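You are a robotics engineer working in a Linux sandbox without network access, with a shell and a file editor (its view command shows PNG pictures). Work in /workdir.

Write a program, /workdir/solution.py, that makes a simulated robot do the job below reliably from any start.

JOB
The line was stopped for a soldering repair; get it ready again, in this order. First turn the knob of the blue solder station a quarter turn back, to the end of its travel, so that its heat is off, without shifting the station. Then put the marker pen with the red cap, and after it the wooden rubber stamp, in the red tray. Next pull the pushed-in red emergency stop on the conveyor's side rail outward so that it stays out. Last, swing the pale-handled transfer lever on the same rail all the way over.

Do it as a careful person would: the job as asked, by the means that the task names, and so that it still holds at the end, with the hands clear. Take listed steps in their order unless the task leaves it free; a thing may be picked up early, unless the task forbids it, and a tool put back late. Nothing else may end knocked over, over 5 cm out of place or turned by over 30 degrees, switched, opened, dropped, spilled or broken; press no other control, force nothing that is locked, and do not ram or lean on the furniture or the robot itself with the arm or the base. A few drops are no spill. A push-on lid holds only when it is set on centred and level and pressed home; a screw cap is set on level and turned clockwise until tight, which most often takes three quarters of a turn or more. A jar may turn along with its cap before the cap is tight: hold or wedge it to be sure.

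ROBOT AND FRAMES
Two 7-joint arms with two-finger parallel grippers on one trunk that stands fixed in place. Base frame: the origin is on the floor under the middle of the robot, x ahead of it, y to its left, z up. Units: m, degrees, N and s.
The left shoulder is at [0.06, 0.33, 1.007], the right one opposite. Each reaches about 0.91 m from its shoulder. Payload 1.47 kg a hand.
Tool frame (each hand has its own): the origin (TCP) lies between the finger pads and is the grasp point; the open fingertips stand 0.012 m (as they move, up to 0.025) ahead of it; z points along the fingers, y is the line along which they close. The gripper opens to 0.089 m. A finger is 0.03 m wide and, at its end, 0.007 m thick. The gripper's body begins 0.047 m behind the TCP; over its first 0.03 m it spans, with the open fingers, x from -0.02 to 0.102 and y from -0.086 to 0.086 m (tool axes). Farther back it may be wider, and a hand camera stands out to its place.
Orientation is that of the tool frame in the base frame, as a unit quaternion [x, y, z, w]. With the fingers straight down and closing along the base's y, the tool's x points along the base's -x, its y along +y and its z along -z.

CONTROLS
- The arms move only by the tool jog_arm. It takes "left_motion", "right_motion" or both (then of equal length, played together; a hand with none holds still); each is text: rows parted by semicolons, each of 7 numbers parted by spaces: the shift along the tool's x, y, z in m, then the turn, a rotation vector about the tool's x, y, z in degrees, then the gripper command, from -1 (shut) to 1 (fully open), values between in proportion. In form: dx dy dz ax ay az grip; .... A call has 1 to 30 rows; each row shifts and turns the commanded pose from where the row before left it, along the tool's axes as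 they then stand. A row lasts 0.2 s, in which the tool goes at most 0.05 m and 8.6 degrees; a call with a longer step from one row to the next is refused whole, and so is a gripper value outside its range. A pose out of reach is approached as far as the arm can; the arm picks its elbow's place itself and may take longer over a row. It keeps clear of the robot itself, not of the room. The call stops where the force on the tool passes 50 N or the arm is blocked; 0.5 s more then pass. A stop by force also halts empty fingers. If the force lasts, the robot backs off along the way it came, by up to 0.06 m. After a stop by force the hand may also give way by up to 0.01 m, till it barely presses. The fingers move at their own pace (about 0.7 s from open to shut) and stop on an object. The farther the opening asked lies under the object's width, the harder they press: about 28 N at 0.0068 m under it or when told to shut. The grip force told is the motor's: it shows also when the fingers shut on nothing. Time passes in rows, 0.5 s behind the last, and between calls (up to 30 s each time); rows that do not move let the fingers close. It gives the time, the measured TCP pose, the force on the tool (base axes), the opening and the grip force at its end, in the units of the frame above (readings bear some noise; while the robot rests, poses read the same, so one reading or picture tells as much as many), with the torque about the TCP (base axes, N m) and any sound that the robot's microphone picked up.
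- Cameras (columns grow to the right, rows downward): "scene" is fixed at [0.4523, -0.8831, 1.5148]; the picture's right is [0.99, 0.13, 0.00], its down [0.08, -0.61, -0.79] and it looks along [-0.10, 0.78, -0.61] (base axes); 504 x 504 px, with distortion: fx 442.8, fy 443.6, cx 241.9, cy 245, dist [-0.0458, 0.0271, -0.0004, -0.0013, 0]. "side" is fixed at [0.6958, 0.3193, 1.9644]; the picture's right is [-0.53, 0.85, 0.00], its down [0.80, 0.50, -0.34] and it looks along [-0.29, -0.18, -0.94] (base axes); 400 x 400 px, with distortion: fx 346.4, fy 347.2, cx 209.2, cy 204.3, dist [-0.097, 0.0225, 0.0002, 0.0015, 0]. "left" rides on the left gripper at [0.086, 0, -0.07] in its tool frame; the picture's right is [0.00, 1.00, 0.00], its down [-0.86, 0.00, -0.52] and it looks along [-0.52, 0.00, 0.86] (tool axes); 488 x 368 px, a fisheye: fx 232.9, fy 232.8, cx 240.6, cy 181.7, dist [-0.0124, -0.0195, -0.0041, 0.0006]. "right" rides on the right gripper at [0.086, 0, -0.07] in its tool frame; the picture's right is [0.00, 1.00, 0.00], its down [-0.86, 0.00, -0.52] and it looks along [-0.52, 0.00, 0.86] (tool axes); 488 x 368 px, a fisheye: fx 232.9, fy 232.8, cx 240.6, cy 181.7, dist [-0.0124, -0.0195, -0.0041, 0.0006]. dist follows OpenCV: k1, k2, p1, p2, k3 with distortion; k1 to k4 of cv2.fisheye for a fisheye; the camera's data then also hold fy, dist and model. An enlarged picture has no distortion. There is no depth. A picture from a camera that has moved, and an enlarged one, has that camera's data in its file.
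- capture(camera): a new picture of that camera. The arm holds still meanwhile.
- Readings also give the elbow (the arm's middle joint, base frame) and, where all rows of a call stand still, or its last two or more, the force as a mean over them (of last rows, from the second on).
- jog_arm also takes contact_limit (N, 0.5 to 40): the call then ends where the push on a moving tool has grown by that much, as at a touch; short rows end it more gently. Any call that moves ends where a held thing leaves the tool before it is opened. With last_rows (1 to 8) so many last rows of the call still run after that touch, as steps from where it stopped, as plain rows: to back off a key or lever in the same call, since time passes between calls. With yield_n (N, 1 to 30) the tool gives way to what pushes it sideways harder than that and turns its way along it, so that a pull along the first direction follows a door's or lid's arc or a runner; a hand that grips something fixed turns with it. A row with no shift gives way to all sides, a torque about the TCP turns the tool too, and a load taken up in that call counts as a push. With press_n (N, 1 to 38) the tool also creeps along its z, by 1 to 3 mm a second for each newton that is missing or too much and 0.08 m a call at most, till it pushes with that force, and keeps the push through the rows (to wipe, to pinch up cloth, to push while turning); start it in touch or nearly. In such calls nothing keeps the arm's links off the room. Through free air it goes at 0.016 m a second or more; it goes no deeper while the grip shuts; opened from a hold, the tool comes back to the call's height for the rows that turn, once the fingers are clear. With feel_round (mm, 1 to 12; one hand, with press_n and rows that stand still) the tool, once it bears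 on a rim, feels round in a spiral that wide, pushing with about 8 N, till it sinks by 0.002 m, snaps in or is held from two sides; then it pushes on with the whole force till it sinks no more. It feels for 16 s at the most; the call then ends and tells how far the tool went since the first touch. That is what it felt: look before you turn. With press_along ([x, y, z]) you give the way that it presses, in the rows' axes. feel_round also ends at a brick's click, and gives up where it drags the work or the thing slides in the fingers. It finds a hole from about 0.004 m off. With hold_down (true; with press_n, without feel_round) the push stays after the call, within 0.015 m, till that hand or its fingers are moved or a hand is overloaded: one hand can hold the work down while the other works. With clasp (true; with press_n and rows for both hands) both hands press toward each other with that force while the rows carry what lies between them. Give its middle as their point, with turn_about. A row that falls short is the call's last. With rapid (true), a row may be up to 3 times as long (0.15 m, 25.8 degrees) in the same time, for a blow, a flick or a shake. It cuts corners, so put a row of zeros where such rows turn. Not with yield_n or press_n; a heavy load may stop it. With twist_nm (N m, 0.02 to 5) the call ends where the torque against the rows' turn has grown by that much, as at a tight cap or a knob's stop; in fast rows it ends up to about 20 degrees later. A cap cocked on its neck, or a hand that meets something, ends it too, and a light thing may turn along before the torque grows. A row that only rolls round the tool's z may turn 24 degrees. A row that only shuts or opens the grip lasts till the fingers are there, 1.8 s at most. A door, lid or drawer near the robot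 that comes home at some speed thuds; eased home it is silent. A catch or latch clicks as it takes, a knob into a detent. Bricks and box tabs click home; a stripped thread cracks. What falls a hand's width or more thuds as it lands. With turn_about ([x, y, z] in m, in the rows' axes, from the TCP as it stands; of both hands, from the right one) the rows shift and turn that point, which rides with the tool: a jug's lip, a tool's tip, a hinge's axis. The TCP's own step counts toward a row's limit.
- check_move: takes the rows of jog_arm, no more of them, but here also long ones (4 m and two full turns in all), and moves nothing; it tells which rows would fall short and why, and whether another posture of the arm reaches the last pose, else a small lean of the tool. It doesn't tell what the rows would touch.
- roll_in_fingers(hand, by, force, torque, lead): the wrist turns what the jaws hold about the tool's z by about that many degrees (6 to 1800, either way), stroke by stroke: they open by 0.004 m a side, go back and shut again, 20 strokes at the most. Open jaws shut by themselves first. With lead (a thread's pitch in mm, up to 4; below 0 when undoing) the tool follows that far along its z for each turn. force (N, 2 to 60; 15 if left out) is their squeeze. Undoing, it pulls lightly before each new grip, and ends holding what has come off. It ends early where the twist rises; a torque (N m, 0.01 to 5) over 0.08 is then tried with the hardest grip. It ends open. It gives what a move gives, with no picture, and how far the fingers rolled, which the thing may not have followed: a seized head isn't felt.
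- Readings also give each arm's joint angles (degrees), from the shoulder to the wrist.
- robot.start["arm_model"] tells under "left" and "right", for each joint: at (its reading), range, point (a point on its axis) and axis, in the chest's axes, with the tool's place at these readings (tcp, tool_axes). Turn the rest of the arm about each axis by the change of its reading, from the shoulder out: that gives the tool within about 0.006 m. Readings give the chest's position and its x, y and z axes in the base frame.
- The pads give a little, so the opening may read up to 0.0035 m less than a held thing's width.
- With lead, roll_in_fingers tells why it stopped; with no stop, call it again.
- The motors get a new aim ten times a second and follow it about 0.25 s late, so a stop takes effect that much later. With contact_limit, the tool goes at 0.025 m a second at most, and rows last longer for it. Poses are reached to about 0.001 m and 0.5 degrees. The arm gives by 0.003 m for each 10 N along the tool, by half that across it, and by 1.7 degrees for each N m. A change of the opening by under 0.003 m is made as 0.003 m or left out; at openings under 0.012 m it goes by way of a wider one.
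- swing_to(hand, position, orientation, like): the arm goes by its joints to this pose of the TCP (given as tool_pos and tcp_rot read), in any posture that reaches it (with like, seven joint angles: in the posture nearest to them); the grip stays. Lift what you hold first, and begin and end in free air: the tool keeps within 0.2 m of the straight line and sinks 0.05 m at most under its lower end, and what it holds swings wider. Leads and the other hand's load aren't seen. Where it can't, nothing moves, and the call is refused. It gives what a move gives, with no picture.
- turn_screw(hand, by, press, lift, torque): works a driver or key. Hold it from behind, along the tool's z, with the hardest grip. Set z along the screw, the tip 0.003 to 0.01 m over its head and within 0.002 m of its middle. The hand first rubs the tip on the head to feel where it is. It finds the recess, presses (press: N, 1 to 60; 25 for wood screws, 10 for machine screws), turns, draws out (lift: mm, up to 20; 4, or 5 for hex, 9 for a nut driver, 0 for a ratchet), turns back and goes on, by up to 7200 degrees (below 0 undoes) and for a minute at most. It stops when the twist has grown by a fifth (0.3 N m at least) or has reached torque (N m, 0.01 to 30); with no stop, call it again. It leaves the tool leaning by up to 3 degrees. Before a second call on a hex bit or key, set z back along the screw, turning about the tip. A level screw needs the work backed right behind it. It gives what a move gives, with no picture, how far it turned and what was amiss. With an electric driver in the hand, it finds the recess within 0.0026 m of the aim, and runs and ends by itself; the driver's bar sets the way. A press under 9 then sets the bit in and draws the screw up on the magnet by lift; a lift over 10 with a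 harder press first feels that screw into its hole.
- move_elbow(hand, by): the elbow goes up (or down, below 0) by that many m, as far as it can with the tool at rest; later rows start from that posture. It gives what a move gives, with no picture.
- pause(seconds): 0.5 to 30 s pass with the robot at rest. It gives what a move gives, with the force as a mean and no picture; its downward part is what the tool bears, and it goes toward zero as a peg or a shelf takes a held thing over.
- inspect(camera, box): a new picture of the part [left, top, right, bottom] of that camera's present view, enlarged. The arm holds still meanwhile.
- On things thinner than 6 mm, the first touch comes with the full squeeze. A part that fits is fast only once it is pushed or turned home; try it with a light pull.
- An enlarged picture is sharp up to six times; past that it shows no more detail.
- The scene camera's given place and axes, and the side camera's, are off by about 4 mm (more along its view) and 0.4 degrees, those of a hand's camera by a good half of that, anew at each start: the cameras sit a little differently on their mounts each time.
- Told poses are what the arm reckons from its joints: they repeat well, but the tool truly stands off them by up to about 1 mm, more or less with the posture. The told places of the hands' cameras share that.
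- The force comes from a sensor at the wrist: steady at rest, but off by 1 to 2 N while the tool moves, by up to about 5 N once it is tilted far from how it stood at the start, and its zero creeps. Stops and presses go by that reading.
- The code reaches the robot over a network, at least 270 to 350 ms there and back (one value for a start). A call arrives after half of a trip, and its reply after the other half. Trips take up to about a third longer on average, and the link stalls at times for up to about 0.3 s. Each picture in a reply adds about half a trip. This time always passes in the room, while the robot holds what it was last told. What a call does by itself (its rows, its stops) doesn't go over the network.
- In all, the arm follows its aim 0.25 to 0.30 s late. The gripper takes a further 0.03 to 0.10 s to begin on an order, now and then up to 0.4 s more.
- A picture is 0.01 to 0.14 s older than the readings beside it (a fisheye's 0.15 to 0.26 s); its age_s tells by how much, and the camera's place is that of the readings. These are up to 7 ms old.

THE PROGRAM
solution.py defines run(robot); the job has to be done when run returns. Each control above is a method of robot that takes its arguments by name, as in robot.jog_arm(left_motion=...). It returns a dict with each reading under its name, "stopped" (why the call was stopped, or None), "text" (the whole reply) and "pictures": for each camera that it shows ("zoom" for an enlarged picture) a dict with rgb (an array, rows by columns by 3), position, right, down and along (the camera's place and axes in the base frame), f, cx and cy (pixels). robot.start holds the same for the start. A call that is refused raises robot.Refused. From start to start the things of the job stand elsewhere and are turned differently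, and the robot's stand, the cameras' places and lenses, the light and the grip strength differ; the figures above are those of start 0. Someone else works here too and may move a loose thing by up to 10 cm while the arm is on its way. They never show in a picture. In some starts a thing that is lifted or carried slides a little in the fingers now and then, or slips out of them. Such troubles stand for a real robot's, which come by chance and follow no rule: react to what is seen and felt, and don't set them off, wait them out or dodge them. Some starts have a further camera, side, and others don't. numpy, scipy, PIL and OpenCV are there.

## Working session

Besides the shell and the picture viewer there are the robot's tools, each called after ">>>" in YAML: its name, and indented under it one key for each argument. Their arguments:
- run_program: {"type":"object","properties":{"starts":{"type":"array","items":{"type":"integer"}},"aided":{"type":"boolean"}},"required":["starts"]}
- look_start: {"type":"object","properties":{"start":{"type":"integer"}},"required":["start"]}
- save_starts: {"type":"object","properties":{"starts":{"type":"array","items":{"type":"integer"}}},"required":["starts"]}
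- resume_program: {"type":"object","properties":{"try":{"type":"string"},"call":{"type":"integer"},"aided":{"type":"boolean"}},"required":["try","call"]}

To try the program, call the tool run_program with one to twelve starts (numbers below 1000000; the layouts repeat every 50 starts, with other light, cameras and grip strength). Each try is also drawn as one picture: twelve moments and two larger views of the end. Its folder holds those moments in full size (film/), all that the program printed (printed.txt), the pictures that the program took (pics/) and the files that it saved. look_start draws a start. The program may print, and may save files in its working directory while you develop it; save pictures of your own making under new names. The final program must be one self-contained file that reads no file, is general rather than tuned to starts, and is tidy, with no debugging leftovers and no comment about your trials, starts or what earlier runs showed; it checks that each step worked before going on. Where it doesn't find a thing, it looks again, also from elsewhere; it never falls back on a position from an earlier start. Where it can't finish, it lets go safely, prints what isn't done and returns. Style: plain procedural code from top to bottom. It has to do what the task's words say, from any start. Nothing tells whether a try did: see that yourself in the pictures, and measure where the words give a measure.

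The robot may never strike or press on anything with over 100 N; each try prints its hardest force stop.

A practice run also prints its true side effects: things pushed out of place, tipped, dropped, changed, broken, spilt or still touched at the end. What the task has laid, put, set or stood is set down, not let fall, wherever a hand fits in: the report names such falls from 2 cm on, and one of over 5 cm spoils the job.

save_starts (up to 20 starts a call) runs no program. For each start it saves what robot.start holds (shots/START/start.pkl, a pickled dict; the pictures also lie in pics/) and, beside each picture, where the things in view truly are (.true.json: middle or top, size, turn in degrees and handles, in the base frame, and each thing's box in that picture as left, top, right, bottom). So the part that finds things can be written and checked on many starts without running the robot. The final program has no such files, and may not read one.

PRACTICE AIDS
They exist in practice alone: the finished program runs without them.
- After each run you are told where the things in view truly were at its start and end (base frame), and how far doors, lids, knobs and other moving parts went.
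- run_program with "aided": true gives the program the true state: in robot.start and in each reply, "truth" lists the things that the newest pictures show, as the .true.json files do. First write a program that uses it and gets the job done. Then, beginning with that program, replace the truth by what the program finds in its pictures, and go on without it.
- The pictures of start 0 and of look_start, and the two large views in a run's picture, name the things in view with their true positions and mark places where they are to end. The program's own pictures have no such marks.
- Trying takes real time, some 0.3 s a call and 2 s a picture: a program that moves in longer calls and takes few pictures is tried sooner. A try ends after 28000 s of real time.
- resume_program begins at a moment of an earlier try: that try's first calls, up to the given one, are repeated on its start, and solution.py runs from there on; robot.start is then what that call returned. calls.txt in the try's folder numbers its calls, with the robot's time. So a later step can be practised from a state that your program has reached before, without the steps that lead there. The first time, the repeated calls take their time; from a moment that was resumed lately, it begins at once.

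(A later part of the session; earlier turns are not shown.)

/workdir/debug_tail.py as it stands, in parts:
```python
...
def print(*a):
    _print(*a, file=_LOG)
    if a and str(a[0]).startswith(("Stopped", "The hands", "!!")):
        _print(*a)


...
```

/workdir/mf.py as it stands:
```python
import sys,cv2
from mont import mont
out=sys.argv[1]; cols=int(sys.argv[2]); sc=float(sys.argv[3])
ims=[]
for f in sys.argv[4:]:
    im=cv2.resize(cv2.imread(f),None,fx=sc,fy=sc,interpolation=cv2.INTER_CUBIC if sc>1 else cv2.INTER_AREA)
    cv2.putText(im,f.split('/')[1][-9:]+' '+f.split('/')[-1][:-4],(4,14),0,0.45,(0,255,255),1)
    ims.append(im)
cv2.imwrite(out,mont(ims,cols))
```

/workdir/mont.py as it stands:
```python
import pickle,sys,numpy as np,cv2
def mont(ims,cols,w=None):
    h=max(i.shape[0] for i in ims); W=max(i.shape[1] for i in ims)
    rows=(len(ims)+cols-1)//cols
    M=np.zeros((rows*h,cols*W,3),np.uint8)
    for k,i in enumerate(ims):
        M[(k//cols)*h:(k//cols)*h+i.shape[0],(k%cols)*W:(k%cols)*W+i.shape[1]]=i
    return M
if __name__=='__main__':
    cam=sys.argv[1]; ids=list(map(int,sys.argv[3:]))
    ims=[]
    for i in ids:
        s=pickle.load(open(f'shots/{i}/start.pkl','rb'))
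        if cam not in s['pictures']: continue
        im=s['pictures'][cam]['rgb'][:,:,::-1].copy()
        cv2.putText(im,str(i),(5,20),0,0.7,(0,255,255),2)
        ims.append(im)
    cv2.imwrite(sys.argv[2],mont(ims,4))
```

>>> run_program:
  starts: [12017,23418,34519,45620,56722,67823,78924,89025,90127,101228,212329,323430]

```text
start 12017: the program ran to its end; ended at 189 s after 88 calls; force stops 0; side effects: none; picture: runs/029_start12017/film.png
truly, at the start (base frame, m): solder station heat knob middle [0.431, 0.528, 0.793], turned to 90.0 degrees (shut 0.0, open 270.0); marker pen middle [0.56, 0.138, 0.774], turned -67.0 degrees; red reject tray top [0.824, 0.249, 0.769], turned 77.0 degrees; rubber stamp middle [0.433, 0.169, 0.803], turned 104.0 degrees; emergency stop middle [0.3, -0.43, 0.774], slid to 0.012 (shut 0.0, open 0.012); transfer lever middle [0.288, -0.21, 0.822], turned to 0.0 degrees (shut 0.0, open 50.0)
truly, at the end (base frame, m): solder station heat knob middle [0.43, 0.527, 0.793], turned to 0.0 degrees (shut 0.0, open 270.0); marker pen middle [0.818, 0.239, 0.778], turned 36.0 degrees; red reject tray top [0.822, 0.251, 0.769], turned 76.0 degrees; rubber stamp middle [0.808, 0.304, 0.807], turned 75.0 degrees; emergency stop middle [0.3, -0.43, 0.786], slid to 0.0 (shut 0.0, open 0.012); transfer lever middle [0.288, -0.117, 0.778], turned to 50.0 degrees (shut 0.0, open 50.0); solder station middle [0.512, 0.48, 0.833], turned -90.0 degrees; red reject tray middle [0.822, 0.251, 0.79], turned 76.0 degrees; small axial fan middle [0.57, 0.87, 0.843], turned 110.0 degrees
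truly, parts that move: solder station heat knob turns from 0 (shut) to 270 (open) degrees: 90 at the start, -0 to 90 on the way, 0 at the end; emergency stop slides from 0 (shut) to 12 (open) mm: 12 at the start, -0 to 12 on the way, 0 at the end; transfer lever turns from 0 (shut) to 50 (open) degrees: 0 at the start, 0 to 50 on the way, 50 at the end; fan impeller turns from 0 (shut) to 360 (open) degrees: -0 at the start, -0 to -0 on the way, -0 at the end
Done: turn the heat off
Done: put the marker in the tray
Done: put the stamp in the tray
Done: pull the emergency stop out
Done: swing the lever over

start 23418: the program ran to its end; ended at 164 s after 79 calls; force stops 0; side effects: none; picture: runs/029_start23418/film.png
truly, at the start (base frame, m): solder station heat knob middle [0.43, 0.528, 0.793], turned to 90.0 degrees (shut 0.0, open 270.0); marker pen middle [0.356, 0.315, 0.774], turned 106.0 degrees; red reject tray top [0.735, 0.34, 0.769], turned 96.0 degrees; rubber stamp middle [0.466, 0.238, 0.803], turned 134.0 degrees; emergency stop middle [0.3, -0.43, 0.774], slid to 0.012 (shut 0.0, open 0.012); transfer lever middle [0.288, -0.21, 0.822], turned to 0.0 degrees (shut 0.0, open 50.0); solder station middle [0.512, 0.48, 0.833], turned -90.0 degrees; red reject tray middle [0.735, 0.34, 0.79], turned 96.0 degrees
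truly, at the end (base frame, m): solder station heat knob middle [0.43, 0.527, 0.793], turned to 0.0 degrees (shut 0.0, open 270.0); marker pen middle [0.725, 0.339, 0.778], turned 116.0 degrees; red reject tray top [0.735, 0.34, 0.769], turned 96.0 degrees; rubber stamp middle [0.756, 0.37, 0.807], turned 126.0 degrees; emergency stop middle [0.3, -0.43, 0.786], slid to 0.0 (shut 0.0, open 0.012); transfer lever middle [0.288, -0.116, 0.778], turned to 50.0 degrees (shut 0.0, open 50.0); solder station middle [0.511, 0.48, 0.833], turned -90.0 degrees; red reject tray middle [0.735, 0.34, 0.79], turned 96.0 degrees; small axial fan middle [0.57, 0.87, 0.843], turned 110.0 degrees
truly, parts that move: solder station heat knob turns from 0 (shut) to 270 (open) degrees: 90 at the start, -0 to 90.3 on the way, 0 at the end; emergency stop slides from 0 (shut) to 12 (open) mm: 12 at the start, -0 to 12 on the way, 0 at the end; transfer lever turns from 0 (shut) to 50 (open) degrees: 0 at the start, 0 to 50 on the way, 50 at the end; fan impeller turns from 0 (shut) to 360 (open) degrees: -0 at the start, -0 to -0 on the way, -0 at the end
Done: turn the heat off
Done: put the marker in the tray
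Done: put the stamp in the tray
Done: pull the emergency stop out
Done: swing the lever over

start 34519: the program ran to its end; ended at 168 s after 79 calls; force stops 0; side effects: none; picture: runs/029_start34519/film.png
truly, at the start (base frame, m): solder station heat knob middle [0.43, 0.478, 0.793], turned to 90.0 degrees (shut 0.0, open 270.0); marker pen middle [0.528, 0.125, 0.774], turned 124.0 degrees; red reject tray top [0.795, 0.211, 0.769], turned 31.0 degrees; rubber stamp middle [0.465, -0.006, 0.803], turned 146.0 degrees; emergency stop middle [0.3, -0.48, 0.774], slid to 0.012 (shut 0.0, open 0.012); transfer lever middle [0.288, -0.26, 0.822], turned to 0.0 degrees (shut 0.0, open 50.0); solder station middle [0.512, 0.43, 0.833], turned -90.0 degrees
truly, at the end (base frame, m): solder station heat knob middle [0.43, 0.478, 0.793], turned to 0.0 degrees (shut 0.0, open 270.0); marker pen middle [0.803, 0.203, 0.778], turned -168.0 degrees; red reject tray top [0.795, 0.211, 0.769], turned 31.0 degrees; rubber stamp middle [0.806, 0.248, 0.807], turned -178.0 degrees; emergency stop middle [0.3, -0.48, 0.786], slid to 0.0 (shut 0.0, open 0.012); transfer lever middle [0.288, -0.166, 0.778], turned to 50.0 degrees (shut 0.0, open 50.0); solder station middle [0.511, 0.43, 0.833], turned -90.0 degrees; small axial fan middle [0.57, 0.82, 0.843], turned 110.0 degrees; fan impeller middle [0.57, 0.82, 0.811], turned to -0.0 degrees (shut 0.0, open 360.0); red reject tray middle [0.795, 0.211, 0.79], turned 31.0 degrees
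truly, parts that move: solder station heat knob turns from 0 (shut) to 270 (open) degrees: 90 at the start, -0 to 90.3 on the way, 0 at the end; emergency stop slides from 0 (shut) to 12 (open) mm: 12 at the start, -0 to 12 on the way, 0 at the end; transfer lever turns from 0 (shut) to 50 (open) degrees: 0 at the start, 0 to 50 on the way, 50 at the end; fan impeller turns from 0 (shut) to 360 (open) degrees: -0 at the start, -0 to -0 on the way, -0 at the end
Done: turn the heat off
Done: put the marker in the tray
Done: put the stamp in the tray
Done: pull the emergency stop out
Done: swing the lever over

start 45620: the program ran to its end; ended at 167 s after 77 calls; force stops 0; side effects: none; picture: runs/029_start45620/film.png
truly, at the start (base frame, m): solder station heat knob middle [0.431, 0.478, 0.793], turned to 90.0 degrees (shut 0.0, open 270.0); marker pen middle [0.359, 0.152, 0.774], turned -63.0 degrees; red reject tray top [0.815, 0.316, 0.769], turned -138.0 degrees; rubber stamp middle [0.512, 0.074, 0.803], turned 95.0 degrees; emergency stop middle [0.3, -0.48, 0.774], slid to 0.012 (shut 0.0, open 0.012); transfer lever middle [0.288, -0.26, 0.822], turned to 0.0 degrees (shut 0.0, open 50.0); solder station middle [0.512, 0.43, 0.833], turned -90.0 degrees
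truly, at the end (base frame, m): solder station heat knob middle [0.43, 0.477, 0.793], turned to 0.0 degrees (shut 0.0, open 270.0); marker pen middle [0.828, 0.324, 0.778], turned 2.0 degrees; red reject tray top [0.815, 0.316, 0.769], turned -138.0 degrees; rubber stamp middle [0.787, 0.274, 0.807], turned 160.0 degrees; emergency stop middle [0.3, -0.48, 0.786], slid to 0.0 (shut 0.0, open 0.012); transfer lever middle [0.288, -0.167, 0.778], turned to 50.0 degrees (shut 0.0, open 50.0); solder station middle [0.512, 0.43, 0.833], turned -90.0 degrees; red reject tray middle [0.815, 0.316, 0.79], turned -138.0 degrees; small axial fan middle [0.57, 0.82, 0.843], turned 110.0 degrees; fan impeller middle [0.57, 0.82, 0.811], turned to -0.0 degrees (shut 0.0, open 360.0)
truly, parts that move: solder station heat knob turns from 0 (shut) to 270 (open) degrees: 90 at the start, -0 to 90.1 on the way, 0 at the end; emergency stop slides from 0 (shut) to 12 (open) mm: 12 at the start, -0 to 12 on the way, 0 at the end; transfer lever turns from 0 (shut) to 50 (open) degrees: 0 at the start, 0 to 50 on the way, 50 at the end; fan impeller turns from 0 (shut) to 360 (open) degrees: -0 at the start, -0 to -0 on the way, -0 at the end
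Done: turn the heat off
Done: put the marker in the tray
Done: put the stamp in the tray
Done: pull the emergency stop out
Done: swing the lever over

start 56722: the program ran to its end; ended at 163 s after 78 calls; force stops 0; side effects: none; picture: runs/029_start56722/film.png
truly, at the start (base frame, m): solder station heat knob middle [0.431, 0.528, 0.793], turned to 90.0 degrees (shut 0.0, open 270.0); marker pen middle [0.509, 0.068, 0.774], turned -12.0 degrees; red reject tray top [0.689, 0.216, 0.769], turned 31.0 degrees; rubber stamp middle [0.365, 0.126, 0.803], turned -85.0 degrees; emergency stop middle [0.3, -0.43, 0.774], slid to 0.012 (shut 0.0, open 0.012); transfer lever middle [0.288, -0.21, 0.822], turned to 0.0 degrees (shut 0.0, open 50.0); red reject tray middle [0.689, 0.216, 0.79], turned 31.0 degrees; solder station middle [0.512, 0.48, 0.833], turned -90.0 degrees
truly, at the end (base frame, m): solder station heat knob middle [0.43, 0.528, 0.793], turned to 0.0 degrees (shut 0.0, open 270.0); marker pen middle [0.684, 0.225, 0.778], turned 11.0 degrees; red reject tray top [0.689, 0.216, 0.769], turned 31.0 degrees; rubber stamp middle [0.66, 0.17, 0.807], turned -150.0 degrees; emergency stop middle [0.3, -0.43, 0.786], slid to 0.0 (shut 0.0, open 0.012); transfer lever middle [0.288, -0.117, 0.778], turned to 50.0 degrees (shut 0.0, open 50.0); solder station middle [0.512, 0.48, 0.833], turned -90.0 degrees; red reject tray middle [0.689, 0.216, 0.79], turned 31.0 degrees; small axial fan middle [0.57, 0.87, 0.843], turned 110.0 degrees
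truly, parts that move: solder station heat knob turns from 0 (shut) to 270 (open) degrees: 90 at the start, -0 to 90.1 on the way, 0 at the end; emergency stop slides from 0 (shut) to 12 (open) mm: 12 at the start, -0 to 12 on the way, 0 at the end; transfer lever turns from 0 (shut) to 50 (open) degrees: 0 at the start, 0 to 50 on the way, 50 at the end; fan impeller turns from 0 (shut) to 360 (open) degrees: -0 at the start, -0 to -0 on the way, -0 at the end
Done: turn the heat off
Done: put the marker in the tray
Done: put the stamp in the tray
Done: pull the emergency stop out
Done: swing the lever over

start 67823: the program ran to its end; ended at 170 s after 77 calls; force stops 0; side effects: none; picture: runs/029_start67823/film.png
truly, at the start (base frame, m): solder station heat knob middle [0.431, 0.478, 0.793], turned to 90.0 degrees (shut 0.0, open 270.0); marker pen middle [0.412, 0.214, 0.774], turned 44.0 degrees; red reject tray top [0.714, 0.107, 0.769], turned 88.0 degrees; rubber stamp middle [0.413, 0.031, 0.803], turned 103.0 degrees; emergency stop middle [0.3, -0.48, 0.774], slid to 0.012 (shut 0.0, open 0.012); transfer lever middle [0.288, -0.26, 0.822], turned to 0.0 degrees (shut 0.0, open 50.0); solder station middle [0.512, 0.43, 0.833], turned -90.0 degrees; red reject tray middle [0.714, 0.107, 0.79], turned 88.0 degrees
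truly, at the end (base frame, m): solder station heat knob middle [0.43, 0.476, 0.793], turned to 0.0 degrees (shut 0.0, open 270.0); marker pen middle [0.716, 0.124, 0.778], turned 49.0 degrees; red reject tray top [0.714, 0.107, 0.769], turned 88.0 degrees; rubber stamp middle [0.724, 0.057, 0.807], turned 28.0 degrees; emergency stop middle [0.3, -0.48, 0.786], slid to 0.0001 (shut 0.0, open 0.012); transfer lever middle [0.288, -0.167, 0.778], turned to 50.0 degrees (shut 0.0, open 50.0); solder station middle [0.512, 0.429, 0.833], turned -90.0 degrees; small axial fan middle [0.57, 0.82, 0.843], turned 110.0 degrees; fan impeller middle [0.57, 0.82, 0.811], turned to -0.0 degrees (shut 0.0, open 360.0)
truly, parts that move: solder station heat knob turns from 0 (shut) to 270 (open) degrees: 90 at the start, -0 to 90 on the way, 0 at the end; emergency stop slides from 0 (shut) to 12 (open) mm: 12 at the start, 0 to 12 on the way, 0.1 at the end; transfer lever turns from 0 (shut) to 50 (open) degrees: 0 at the start, 0 to 50 on the way, 50 at the end; fan impeller turns from 0 (shut) to 360 (open) degrees: -0 at the start, -0 to -0 on the way, -0 at the end
Done: turn the heat off
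Done: put the marker in the tray
Done: put the stamp in the tray
Done: pull the emergency stop out
Done: swing the lever over

start 78924: the program ran to its end; ended at 187 s after 88 calls; force stops 0; side effects: none; picture: runs/029_start78924/film.png
truly, at the start (base frame, m): solder station heat knob middle [0.43, 0.528, 0.793], turned to 90.0 degrees (shut 0.0, open 270.0); marker pen middle [0.524, 0.314, 0.774], turned -161.0 degrees; red reject tray top [0.694, 0.101, 0.769], turned -54.0 degrees; rubber stamp middle [0.514, 0.086, 0.803], turned 60.0 degrees; emergency stop middle [0.3, -0.43, 0.774], slid to 0.012 (shut 0.0, open 0.012); transfer lever middle [0.288, -0.21, 0.822], turned to 0.0 degrees (shut 0.0, open 50.0)
truly, at the end (base frame, m): solder station heat knob middle [0.43, 0.528, 0.793], turned to 0.0 degrees (shut 0.0, open 270.0); marker pen middle [0.707, 0.108, 0.778], turned 146.0 degrees; red reject tray top [0.694, 0.101, 0.769], turned -54.0 degrees; rubber stamp middle [0.705, 0.047, 0.807], turned 121.0 degrees; emergency stop middle [0.3, -0.43, 0.786], slid to 0.0 (shut 0.0, open 0.012); transfer lever middle [0.288, -0.116, 0.778], turned to 50.0 degrees (shut 0.0, open 50.0); solder station middle [0.512, 0.48, 0.833], turned -90.0 degrees; small axial fan middle [0.57, 0.87, 0.843], turned 110.0 degrees
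truly, parts that move: solder station heat knob turns from 0 (shut) to 270 (open) degrees: 90 at the start, -0 to 90.1 on the way, 0 at the end; emergency stop slides from 0 (shut) to 12 (open) mm: 12 at the start, -0 to 12 on the way, 0 at the end; transfer lever turns from 0 (shut) to 50 (open) degrees: 0 at the start, 0 to 50 on the way, 50 at the end; fan impeller turns from 0 (shut) to 360 (open) degrees: -0 at the start, -0 to -0 on the way, -0 at the end
Done: turn the heat off
Done: put the marker in the tray
Done: put the stamp in the tray
Done: pull the emergency stop out
Done: swing the lever over

start 89025: the program ran to its end; ended at 165 s after 77 calls; force stops 0; side effects: none; picture: runs/029_start89025/film.png
truly, at the start (base frame, m): solder station heat knob middle [0.431, 0.528, 0.793], turned to 90.0 degrees (shut 0.0, open 270.0); marker pen middle [0.388, 0.144, 0.774], turned 6.0 degrees; red reject tray top [0.726, 0.208, 0.769], turned -9.0 degrees; rubber stamp middle [0.406, 0.029, 0.803], turned 92.0 degrees; emergency stop middle [0.3, -0.43, 0.774], slid to 0.012 (shut 0.0, open 0.012); transfer lever middle [0.288, -0.21, 0.822], turned to 0.0 degrees (shut 0.0, open 50.0)
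truly, at the end (base frame, m): solder station heat knob middle [0.43, 0.527, 0.793], turned to 0.0 degrees (shut 0.0, open 270.0); marker pen middle [0.714, 0.209, 0.778], turned 31.0 degrees; red reject tray top [0.726, 0.208, 0.769], turned -9.0 degrees; rubber stamp middle [0.774, 0.188, 0.807], turned 48.0 degrees; emergency stop middle [0.3, -0.43, 0.786], slid to 0.0 (shut 0.0, open 0.012); transfer lever middle [0.288, -0.117, 0.778], turned to 50.0 degrees (shut 0.0, open 50.0); solder station middle [0.512, 0.48, 0.833], turned -90.0 degrees; red reject tray middle [0.726, 0.208, 0.79], turned -9.0 degrees; small axial fan middle [0.57, 0.87, 0.843], turned 110.0 degrees
truly, parts that move: solder station heat knob turns from 0 (shut) to 270 (open) degrees: 90 at the start, -0 to 90 on the way, 0 at the end; emergency stop slides from 0 (shut) to 12 (open) mm: 12 at the start, 0 to 12 on the way, 0 at the end; transfer lever turns from 0 (shut) to 50 (open) degrees: 0 at the start, 0 to 50 on the way, 50 at the end; fan impeller turns from 0 (shut) to 360 (open) degrees: -0 at the start, -0 to -0 on the way, -0 at the end
Done: turn the heat off
Done: put the marker in the tray
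Done: put the stamp in the tray
Done: pull the emergency stop out
Done: swing the lever over

start 90127: the program ran to its end; ended at 158 s after 77 calls; force stops 0; side effects: none; picture: runs/029_start90127/film.png
truly, at the start (base frame, m): solder station heat knob middle [0.43, 0.478, 0.793], turned to 90.0 degrees (shut 0.0, open 270.0); marker pen middle [0.423, 0.047, 0.774], turned -21.0 degrees; red reject tray top [0.553, 0.197, 0.769], turned 20.0 degrees; rubber stamp middle [0.542, 0.009, 0.803], turned -159.0 degrees; emergency stop middle [0.3, -0.48, 0.774], slid to 0.012 (shut 0.0, open 0.012); transfer lever middle [0.288, -0.26, 0.822], turned to 0.0 degrees (shut 0.0, open 50.0); red reject tray middle [0.553, 0.197, 0.79], turned 20.0 degrees
truly, at the end (base frame, m): solder station heat knob middle [0.43, 0.477, 0.793], turned to 0.0 degrees (shut 0.0, open 270.0); marker pen middle [0.558, 0.184, 0.778], turned 0.0 degrees; red reject tray top [0.553, 0.197, 0.769], turned 20.0 degrees; rubber stamp middle [0.592, 0.238, 0.807], turned -160.0 degrees; emergency stop middle [0.3, -0.48, 0.786], slid to 0.0 (shut 0.0, open 0.012); transfer lever middle [0.288, -0.166, 0.778], turned to 50.0 degrees (shut 0.0, open 50.0); solder station middle [0.512, 0.43, 0.833], turned -90.0 degrees; red reject tray middle [0.553, 0.197, 0.79], turned 20.0 degrees; small axial fan middle [0.57, 0.82, 0.843], turned 110.0 degrees; fan impeller middle [0.57, 0.82, 0.811], turned to -0.0 degrees (shut 0.0, open 360.0)
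truly, parts that move: solder station heat knob turns from 0 (shut) to 270 (open) degrees: 90 at the start, -0 to 90 on the way, 0 at the end; emergency stop slides from 0 (shut) to 12 (open) mm: 12 at the start, -0 to 12 on the way, 0 at the end; transfer lever turns from 0 (shut) to 50 (open) degrees: 0 at the start, 0 to 50 on the way, 50 at the end; fan impeller turns from 0 (shut) to 360 (open) degrees: -0 at the start, -0 to -0 on the way, -0 at the end
Done: turn the heat off
Done: put the marker in the tray
Done: put the stamp in the tray
Done: pull the emergency stop out
Done: swing the lever over

start 101228: the program ran to its end; ended at 165 s after 79 calls; force stops 0; side effects: none; picture: runs/029_start101228/film.png
truly, at the start (base frame, m): solder station heat knob middle [0.43, 0.528, 0.793], turned to 90.0 degrees (shut 0.0, open 270.0); marker pen middle [0.385, 0.347, 0.774], turned -2.0 degrees; red reject tray top [0.682, 0.233, 0.769], turned -106.0 degrees; rubber stamp middle [0.556, 0.052, 0.803], turned 141.0 degrees; emergency stop middle [0.3, -0.43, 0.774], slid to 0.012 (shut 0.0, open 0.012); transfer lever middle [0.288, -0.21, 0.822], turned to 0.0 degrees (shut 0.0, open 50.0); red reject tray middle [0.682, 0.233, 0.79], turned -106.0 degrees; solder station middle [0.512, 0.48, 0.833], turned -90.0 degrees
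truly, at the end (base frame, m): solder station heat knob middle [0.43, 0.527, 0.793], turned to 0.0 degrees (shut 0.0, open 270.0); marker pen middle [0.687, 0.248, 0.778], turned 34.0 degrees; red reject tray top [0.682, 0.233, 0.769], turned -106.0 degrees; rubber stamp middle [0.68, 0.184, 0.807], turned -169.0 degrees; emergency stop middle [0.3, -0.43, 0.786], slid to 0.0 (shut 0.0, open 0.012); transfer lever middle [0.288, -0.116, 0.778], turned to 50.0 degrees (shut 0.0, open 50.0); solder station middle [0.512, 0.48, 0.833], turned -90.0 degrees; red reject tray middle [0.682, 0.233, 0.79], turned -106.0 degrees; small axial fan middle [0.57, 0.87, 0.843], turned 110.0 degrees
truly, parts that move: solder station heat knob turns from 0 (shut) to 270 (open) degrees: 90 at the start, -0 to 90.2 on the way, 0 at the end; emergency stop slides from 0 (shut) to 12 (open) mm: 12 at the start, -0 to 12 on the way, 0 at the end; transfer lever turns from 0 (shut) to 50 (open) degrees: 0 at the start, 0 to 50 on the way, 50 at the end; fan impeller turns from 0 (shut) to 360 (open) degrees: -0 at the start, -0 to -0 on the way, -0 at the end
Done: turn the heat off
Done: put the marker in the tray
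Done: put the stamp in the tray
Done: pull the emergency stop out
Done: swing the lever over

start 212329: the program ran to its end; ended at 180 s after 84 calls; force stops 0; side effects: none; picture: runs/029_start212329/film.png
truly, at the start (base frame, m): solder station heat knob middle [0.48, 0.578, 0.793], turned to 90.0 degrees (shut 0.0, open 270.0); marker pen middle [0.415, 0.3, 0.774], turned -53.0 degrees; red reject tray top [0.834, 0.327, 0.769], turned 170.0 degrees; rubber stamp middle [0.796, 0.116, 0.803], turned 32.0 degrees; emergency stop middle [0.35, -0.38, 0.774], slid to 0.012 (shut 0.0, open 0.012); transfer lever middle [0.338, -0.16, 0.822], turned to 0.0 degrees (shut 0.0, open 50.0)
truly, at the end (base frame, m): solder station heat knob middle [0.48, 0.577, 0.793], turned to 0.1 degrees (shut 0.0, open 270.0); marker pen middle [0.832, 0.316, 0.778], turned -30.0 degrees; red reject tray top [0.834, 0.327, 0.769], turned 170.0 degrees; rubber stamp middle [0.868, 0.345, 0.807], turned -9.0 degrees; emergency stop middle [0.35, -0.38, 0.786], slid to 0.0 (shut 0.0, open 0.012); transfer lever middle [0.338, -0.066, 0.778], turned to 50.0 degrees (shut 0.0, open 50.0); solder station middle [0.561, 0.53, 0.833], turned -90.0 degrees; red reject tray middle [0.834, 0.327, 0.79], turned 170.0 degrees
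truly, parts that move: solder station heat knob turns from 0 (shut) to 270 (open) degrees: 90 at the start, -0 to 90 on the way, 0.1 at the end; emergency stop slides from 0 (shut) to 12 (open) mm: 12 at the start, -0 to 12 on the way, 0 at the end; transfer lever turns from 0 (shut) to 50 (open) degrees: 0 at the start, 0 to 50 on the way, 50 at the end; fan impeller turns from 0 (shut) to 360 (open) degrees: -0 at the start, -0 to -0 on the way, -0 at the end
Done: turn the heat off
Done: put the marker in the tray
Done: put the stamp in the tray
Done: pull the emergency stop out
Done: swing the lever over

start 323430: the program ran to its end; ended at 181 s after 85 calls; force stops 0; side effects: none; picture: runs/029_start323430/film.png
truly, at the start (base frame, m): solder station heat knob middle [0.381, 0.528, 0.793], turned to 90.0 degrees (shut 0.0, open 270.0); marker pen middle [0.378, 0.119, 0.774], turned 32.0 degrees; red reject tray top [0.753, 0.353, 0.769], turned 7.0 degrees; rubber stamp middle [0.589, 0.217, 0.803], turned 38.0 degrees; emergency stop middle [0.25, -0.43, 0.774], slid to 0.012 (shut 0.0, open 0.012); transfer lever middle [0.238, -0.21, 0.822], turned to 0.0 degrees (shut 0.0, open 50.0); solder station middle [0.462, 0.48, 0.833], turned -90.0 degrees
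truly, at the end (base frame, m): solder station heat knob middle [0.38, 0.527, 0.793], turned to 0.0 degrees (shut 0.0, open 270.0); marker pen middle [0.738, 0.351, 0.779], turned 47.0 degrees; red reject tray top [0.753, 0.353, 0.769], turned 7.0 degrees; rubber stamp middle [0.805, 0.348, 0.807], turned 65.0 degrees; emergency stop middle [0.25, -0.43, 0.786], slid to 0.0001 (shut 0.0, open 0.012); transfer lever middle [0.238, -0.117, 0.778], turned to 50.0 degrees (shut 0.0, open 50.0); solder station middle [0.462, 0.48, 0.833], turned -90.0 degrees; red reject tray middle [0.753, 0.353, 0.79], turned 7.0 degrees
truly, parts that move: solder station heat knob turns from 0 (shut) to 270 (open) degrees: 90 at the start, -0 to 90 on the way, 0 at the end; emergency stop slides from 0 (shut) to 12 (open) mm: 12 at the start, -0 to 12 on the way, 0.1 at the end; transfer lever turns from 0 (shut) to 50 (open) degrees: 0 at the start, 0 to 50 on the way, 50 at the end; fan impeller turns from 0 (shut) to 360 (open) degrees: -0 at the start, -0 to -0 on the way, -0 at the end
Done: turn the heat off
Done: put the marker in the tray
Done: put the stamp in the tray
Done: pull the emergency stop out
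Done: swing the lever over
```

```bash
cd /workdir && f() { for r in "$@"; do ls runs/029_start$r/pics/*left.png | tail -n +5; done; }; python mf.py v/a.png 8 0.48 $(f 12017 78924 212329 323430)
```

```text
(no output)
```

View /workdir/v/a.png

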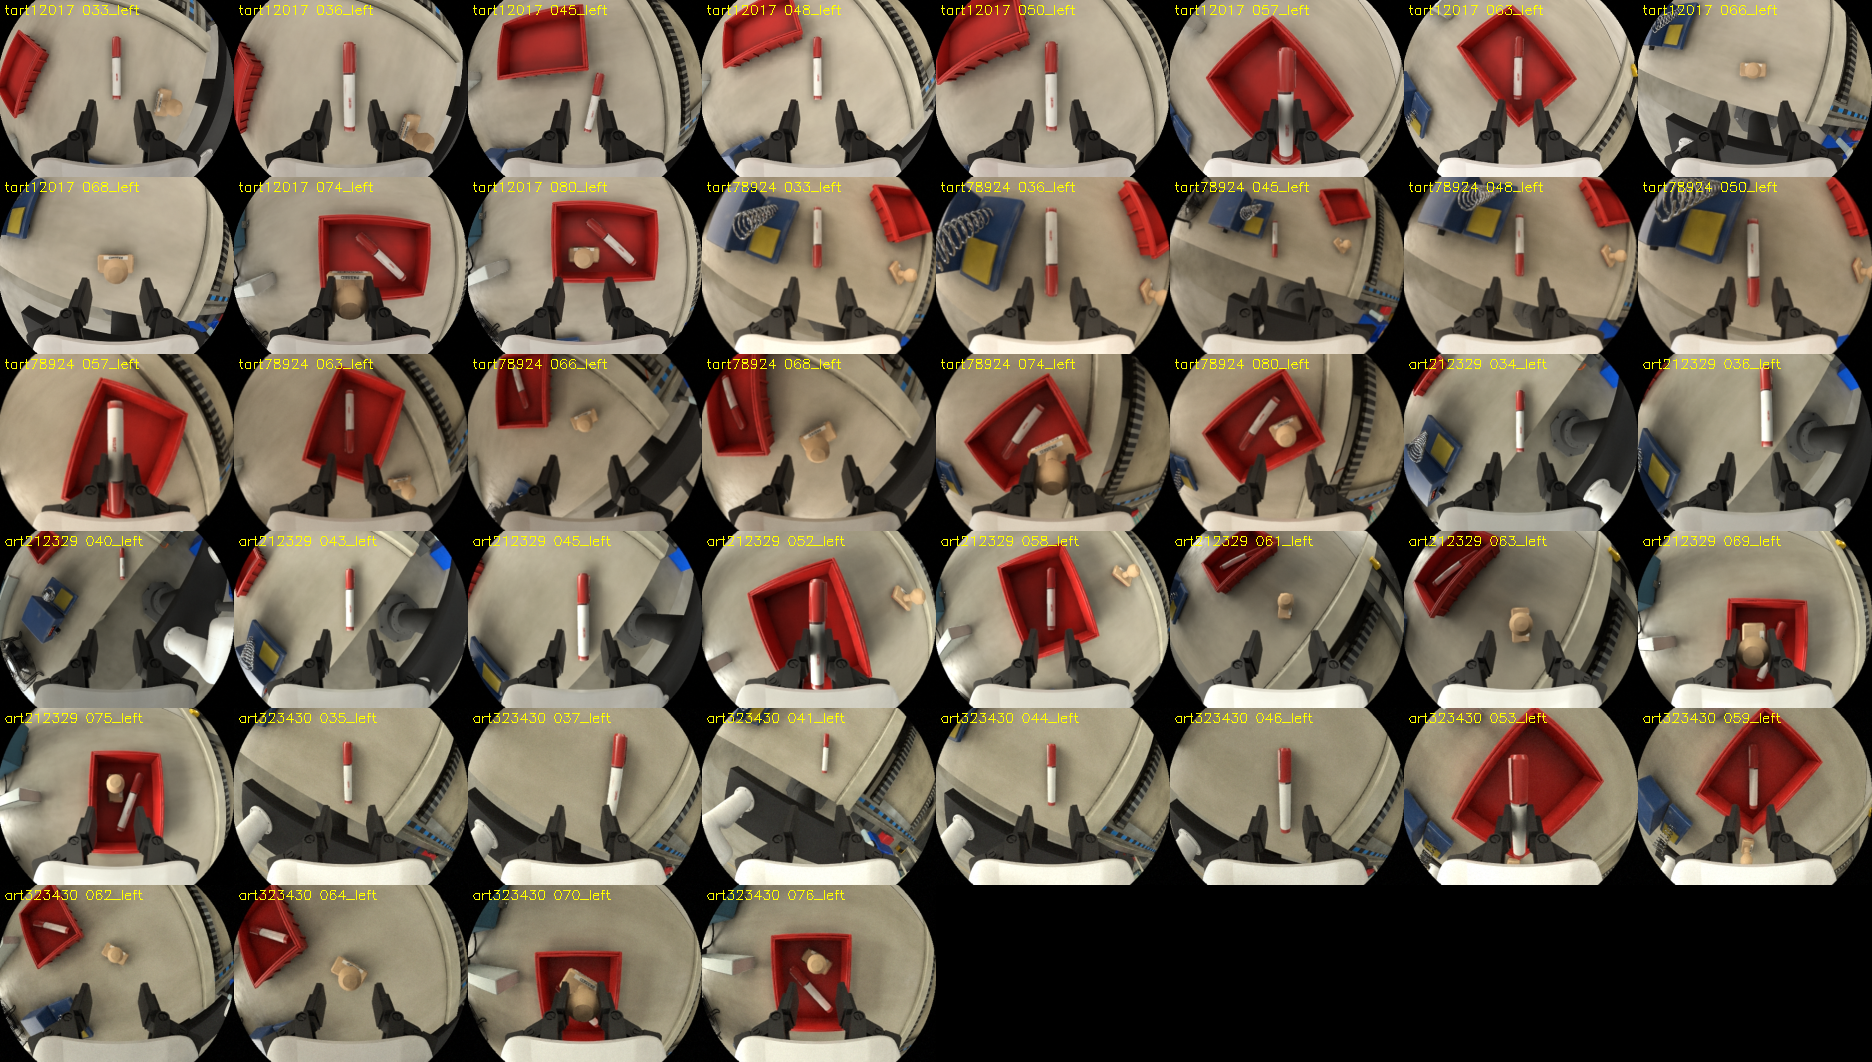

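```bash
cd /workdir && for d in runs/027_* runs/028_* runs/029_*; do printf "%-18s" ${d#runs/}; awk '{printf "%s", substr($4,1,1)}' $d/calls.txt | cut -c27-; echo -n; done; md5sum solution.py final_v3.py runs/029_start323430/solution.py; grep -n "open(\|truth\|debug\|pickle\|imwrite" solution.py; python - <<'E'
import ast,re
s=open('solution.py').read(); t=ast.parse(s)
names=[n.name for n in t.body if isinstance(n,ast.FunctionDef)]+[x.id for n in t.body if isinstance(n,ast.Assign) for tt in n.targets for x in ast.walk(tt) if isinstance(x,ast.Name)]
print('unused:',[n for n in names if len(re.findall(r'\b'+n+r'\b',s))<2])
E
```

```text
027_start2001     jcjjjjjjcjcjcjjjjcjjjjcjcjcjjjcjjjjcjsscjcjjjjjjjcjscjcjjjjjjjcj
027_start2106     cjcjjjjcjjjjcjcjcjjjjjcjsscjcjjjjjjcjscjcjjjjjjjcj
027_start2211     cjjjjjjcjcjcjjjcjjjjcjsscjcjjjjjjjcjscjcjjjjjjjcj
027_start2316     cjjjjcjjjjcjcjcjjjcjjjjcjsscjcjjjjjjcjscjcjjjjjjjcj
027_start2421     cjjjjcjjjjcjcjcjjjcjjjjcjsscjcjjjjjjcjscjcjjjjjjjcj
027_start2526     cjjjjcjjjjcjcjcjjjjjcjcjcjjjjcjcjcjjjjcjsscjcjjjjjjjcjscjcjjjjjjjcj
027_start2631     cjscjcjcjjjjcjjjjcjcjcjjjjjcjscscscjcjcjjjjjjsjcjjjjcjsscjcjjjjjjcjscjcjjjjjjjcj
027_start2736     jcjscjcjcjjjjcjjjjcjcjcjjjcjjjjcjsscjcjjjjjjjcjscjcjjjjjjjcj
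027_start2841     cjscjcjcjjjjcjjjjcjcjcjjjcjjjjcjsscjcjjjjjjjcjscjcjjjjjjjcj
027_start2946     jcjjjjcjjjjcjcjcjjjjjcjcjcjjjjcjjjjcjsscjcjjjjjjcjscjcjjjjjjjcj
027_start3003     jcjjjjjjcjcjcjjjjcjjcjcjjjjcjcjcjjjcjjjjcjsscjcjjjjjjcjscjcjjjjjjjcj
027_start437      jcjjjjcjjjjcjcjcjjjcjjjjcjsscjcjjjjjjcjscjcjjjjjjjcj
028_start7000     cjjjjcjjjjcjcjcjjjcjjjjcjsscjcjjjjjjjcjscjcjjjjjjjcj
028_start7102     jcjjjjcjjjjcjcjcjjjcjjjjcjsscjcjjjjjjcjscjcjjjjjjjcj
028_start7204     jcjjjjjjcjcjcjjjcjjjjcjsscjcjjjjjjjcjscjcjjjjjjjcj
028_start7305     cjjjjcjjjjcjcjcjjjcjjjjcjsscjcjjjjjjjcjscjcjjjjjjjcj
028_start7407     cjjjjcjjjjcjcjcjjjjcjjjjcjsscjcjjjjjjjcjscjcjjjjjjjcj
028_start7508     cjjjjcjjcjjjcjcjcjjjcjjjjcjsscjcjjjjjjcjscjcjjjjjjjcj
028_start7609     cjcjjjjcjjjjcjcjcjjjcjjjjcjsscjcjjjjjjcjscjcjjjjjjjcj
028_start7710     jcjjjjcjjjjcjcjcjjjcjjjjcjsscjcjjjjjjcjscjcjjjjjjjcj
028_start7812     cjjjjcjjjjcjcjcjjjcjjjjcjsscjcjjjjjjcjscjcjjjjjjjcj
028_start7913     cjjjjcjjjjcjcjcjjjcjjjjcjsscjcjjjjjjjcjscjcjjjjjjjcj
028_start8014     jcjjjjcjjjjcjcjcjjjcjjjjcjsscjcjjjjjjjcjscjcjjjjjjjcj
028_start8115     jcjjjjcjjjjcjcjcjjjcjjjcjsscjcjjjjjjcjscjcjjjjjjjcj
029_start101228   jcjjjjcjjjjcjcjcjjjcjjjjcjsscjcjjjjjjjcjscjcjjjjjjjcj
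029_start12017    cjjjjjjcjcjcjjjjcjjjjcjcjcjjjcjjjjcjsscjcjjjjjjcjscjcjjjjjjjcj
029_start212329   cjscjcjcjjjjcjjjjcjcjcjjjcjjjjcjsscjcjjjjjjcjscjcjjjjjjjcj
029_start23418    jcjjjjcjjjjcjcjcjjjcjjjjcjsscjcjjjjjjjcjscjcjjjjjjjcj
029_start323430   jcjscjcjcjjjjcjjjjcjcjcjjjcjjjjcjsscjcjjjjjjcjscjcjjjjjjjcj
029_start34519    jcjjjjcjjjjcjcjcjjjcjjjjcjsscjcjjjjjjjcjscjcjjjjjjjcj
029_start45620    cjjjjcjjjjcjcjcjjjcjjjjcjsscjcjjjjjjcjscjcjjjjjjjcj
029_start56722    cjjjjcjjjjcjcjcjjjcjjjjcjsscjcjjjjjjjcjscjcjjjjjjjcj
029_start67823    cjjjjcjjjjcjcjcjjjcjjjjcjsscjcjjjjjjcjscjcjjjjjjjcj
029_start78924    cjjjjjscjcjcjjjjcjjjjcjcjcjjjcjjjjcjsscjcjjjjjjcjscjcjjjjjjjcj
029_start89025    cjjjjcjjjjcjcjcjjjcjjjjcjsscjcjjjjjjcjscjcjjjjjjjcj
029_start90127    cjjjjcjjjjcjcjcjjjcjjjjcjsscjcjjjjjjcjscjcjjjjjjjcj
22f4442fc91b24da3948e2acba696e41  solution.py
22f4442fc91b24da3948e2acba696e41  final_v3.py
22f4442fc91b24da3948e2acba696e41  runs/029_start323430/solution.py
unused: []
```

View /workdir/runs/029_start323430/film.png

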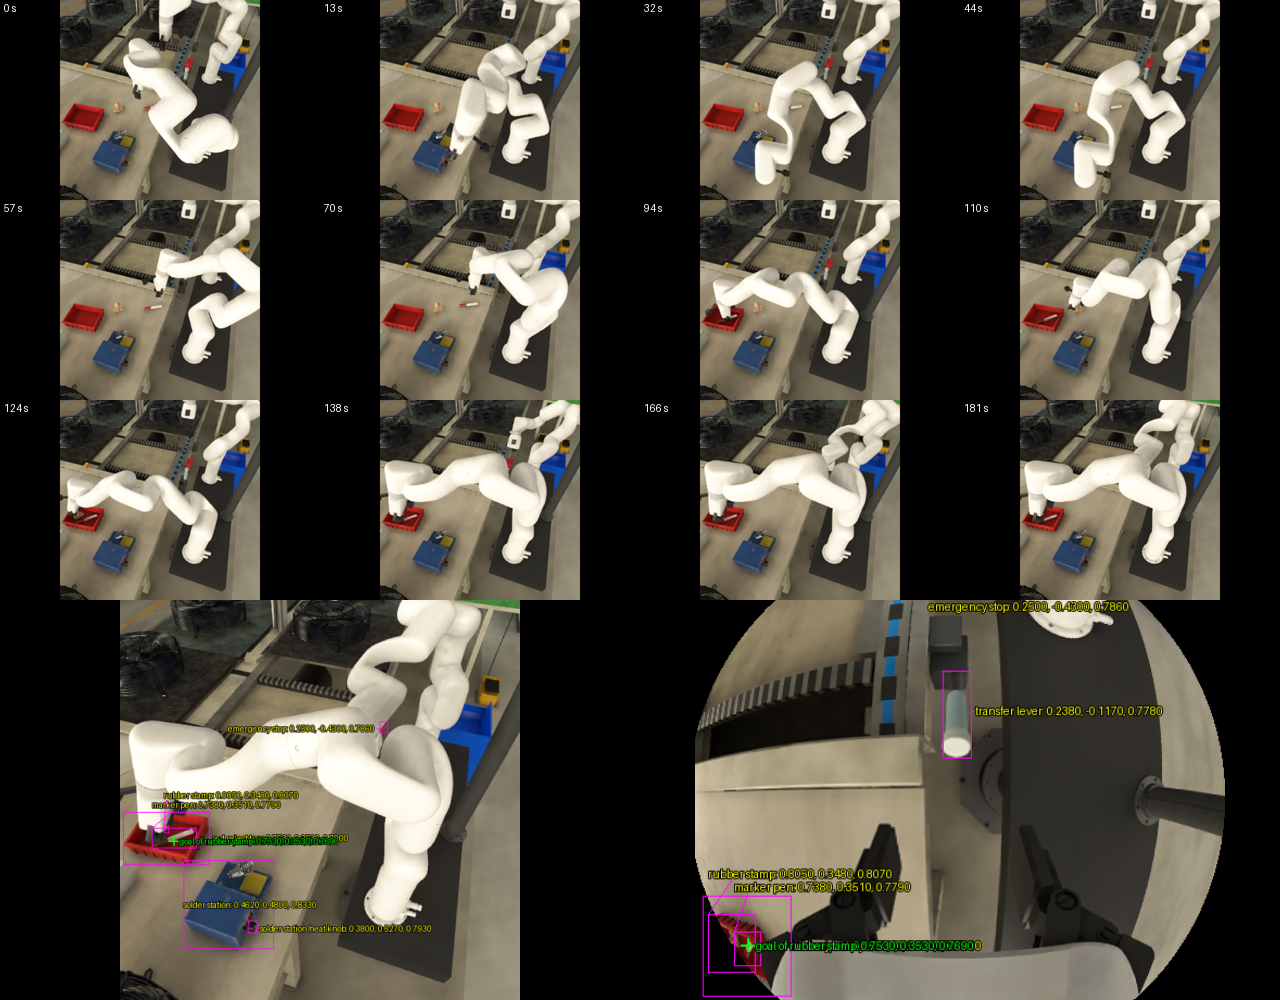

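```bash
cd /workdir && python mf.py v/a.png 8 0.42 $(ls runs/027_start2211/pics/*left.png | tail -n +5) $(ls runs/028_start7204/pics/*left.png | tail -n +5) $(ls runs/028_start7508/pics/*left.png | tail -n +5) $(ls runs/028_start8115/pics/*left.png | tail -n +5); sed -n 26,42p runs/028_start7508/calls.txt | tr '\n' ';'; echo; sed -n 42,54p runs/028_start8115/calls.txt | tr '\n' ';'
```

```text
26 57.8 s jog_arm;27 58.2 s capture;28 62.5 s jog_arm;29 63.6 s jog_arm;30 65.3 s jog_arm;31 71.9 s jog_arm;32 72.2 s capture;33 74.7 s jog_arm;34 76.4 s jog_arm;35 76.8 s capture;36 79.2 s jog_arm;37 80.9 s jog_arm;38 82.2 s jog_arm;39 82.5 s capture;40 87.6 s jog_arm;41 88.0 s capture;42 91.1 s jog_arm;
42 95.6 s capture;43 99.2 s jog_arm;44 100.8 s jog_arm;45 106.1 s jog_arm;46 106.5 s capture;47 110.7 s jog_arm;48 112.2 s jog_arm;49 113.9 s jog_arm;50 114.2 s capture;51 117.2 s jog_arm;52 119.6 s swing_to;53 121.6 s swing_to;54 122.0 s capture;
```

View /workdir/v/a.png

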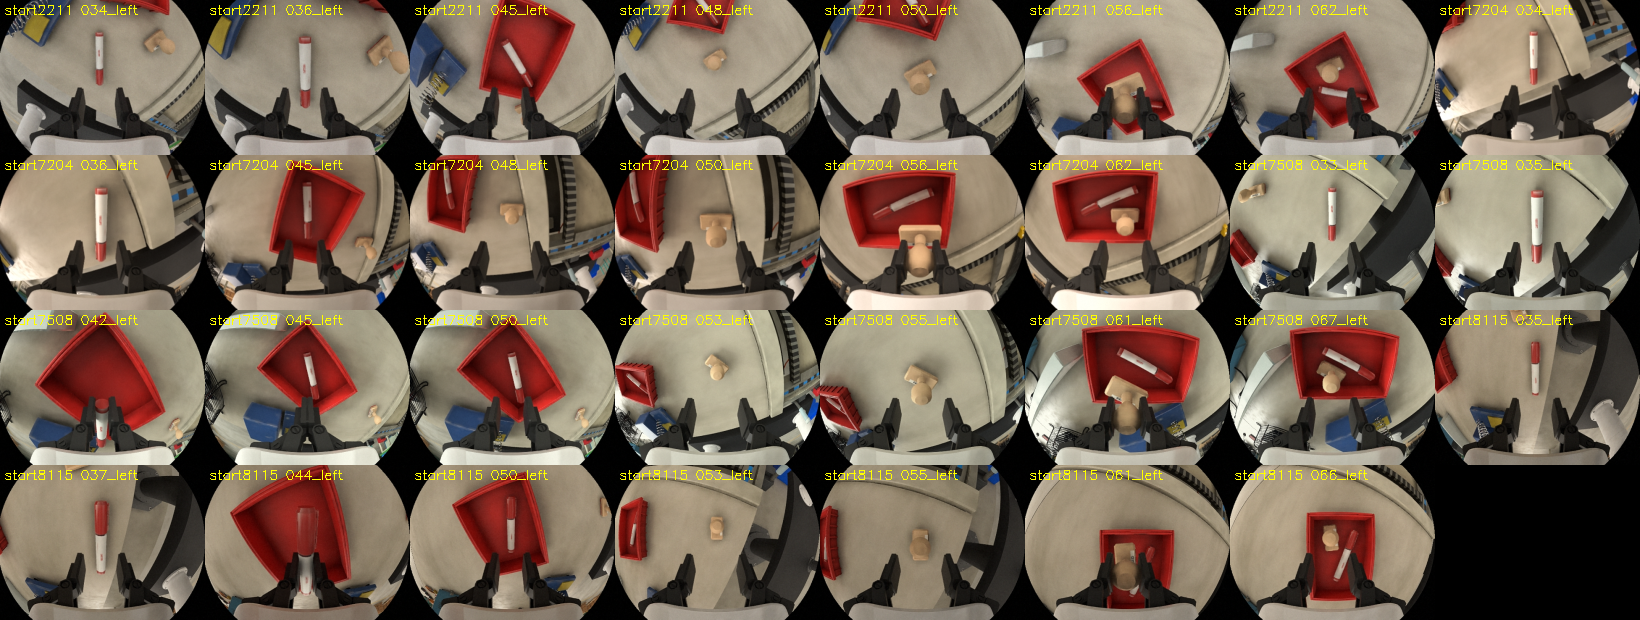

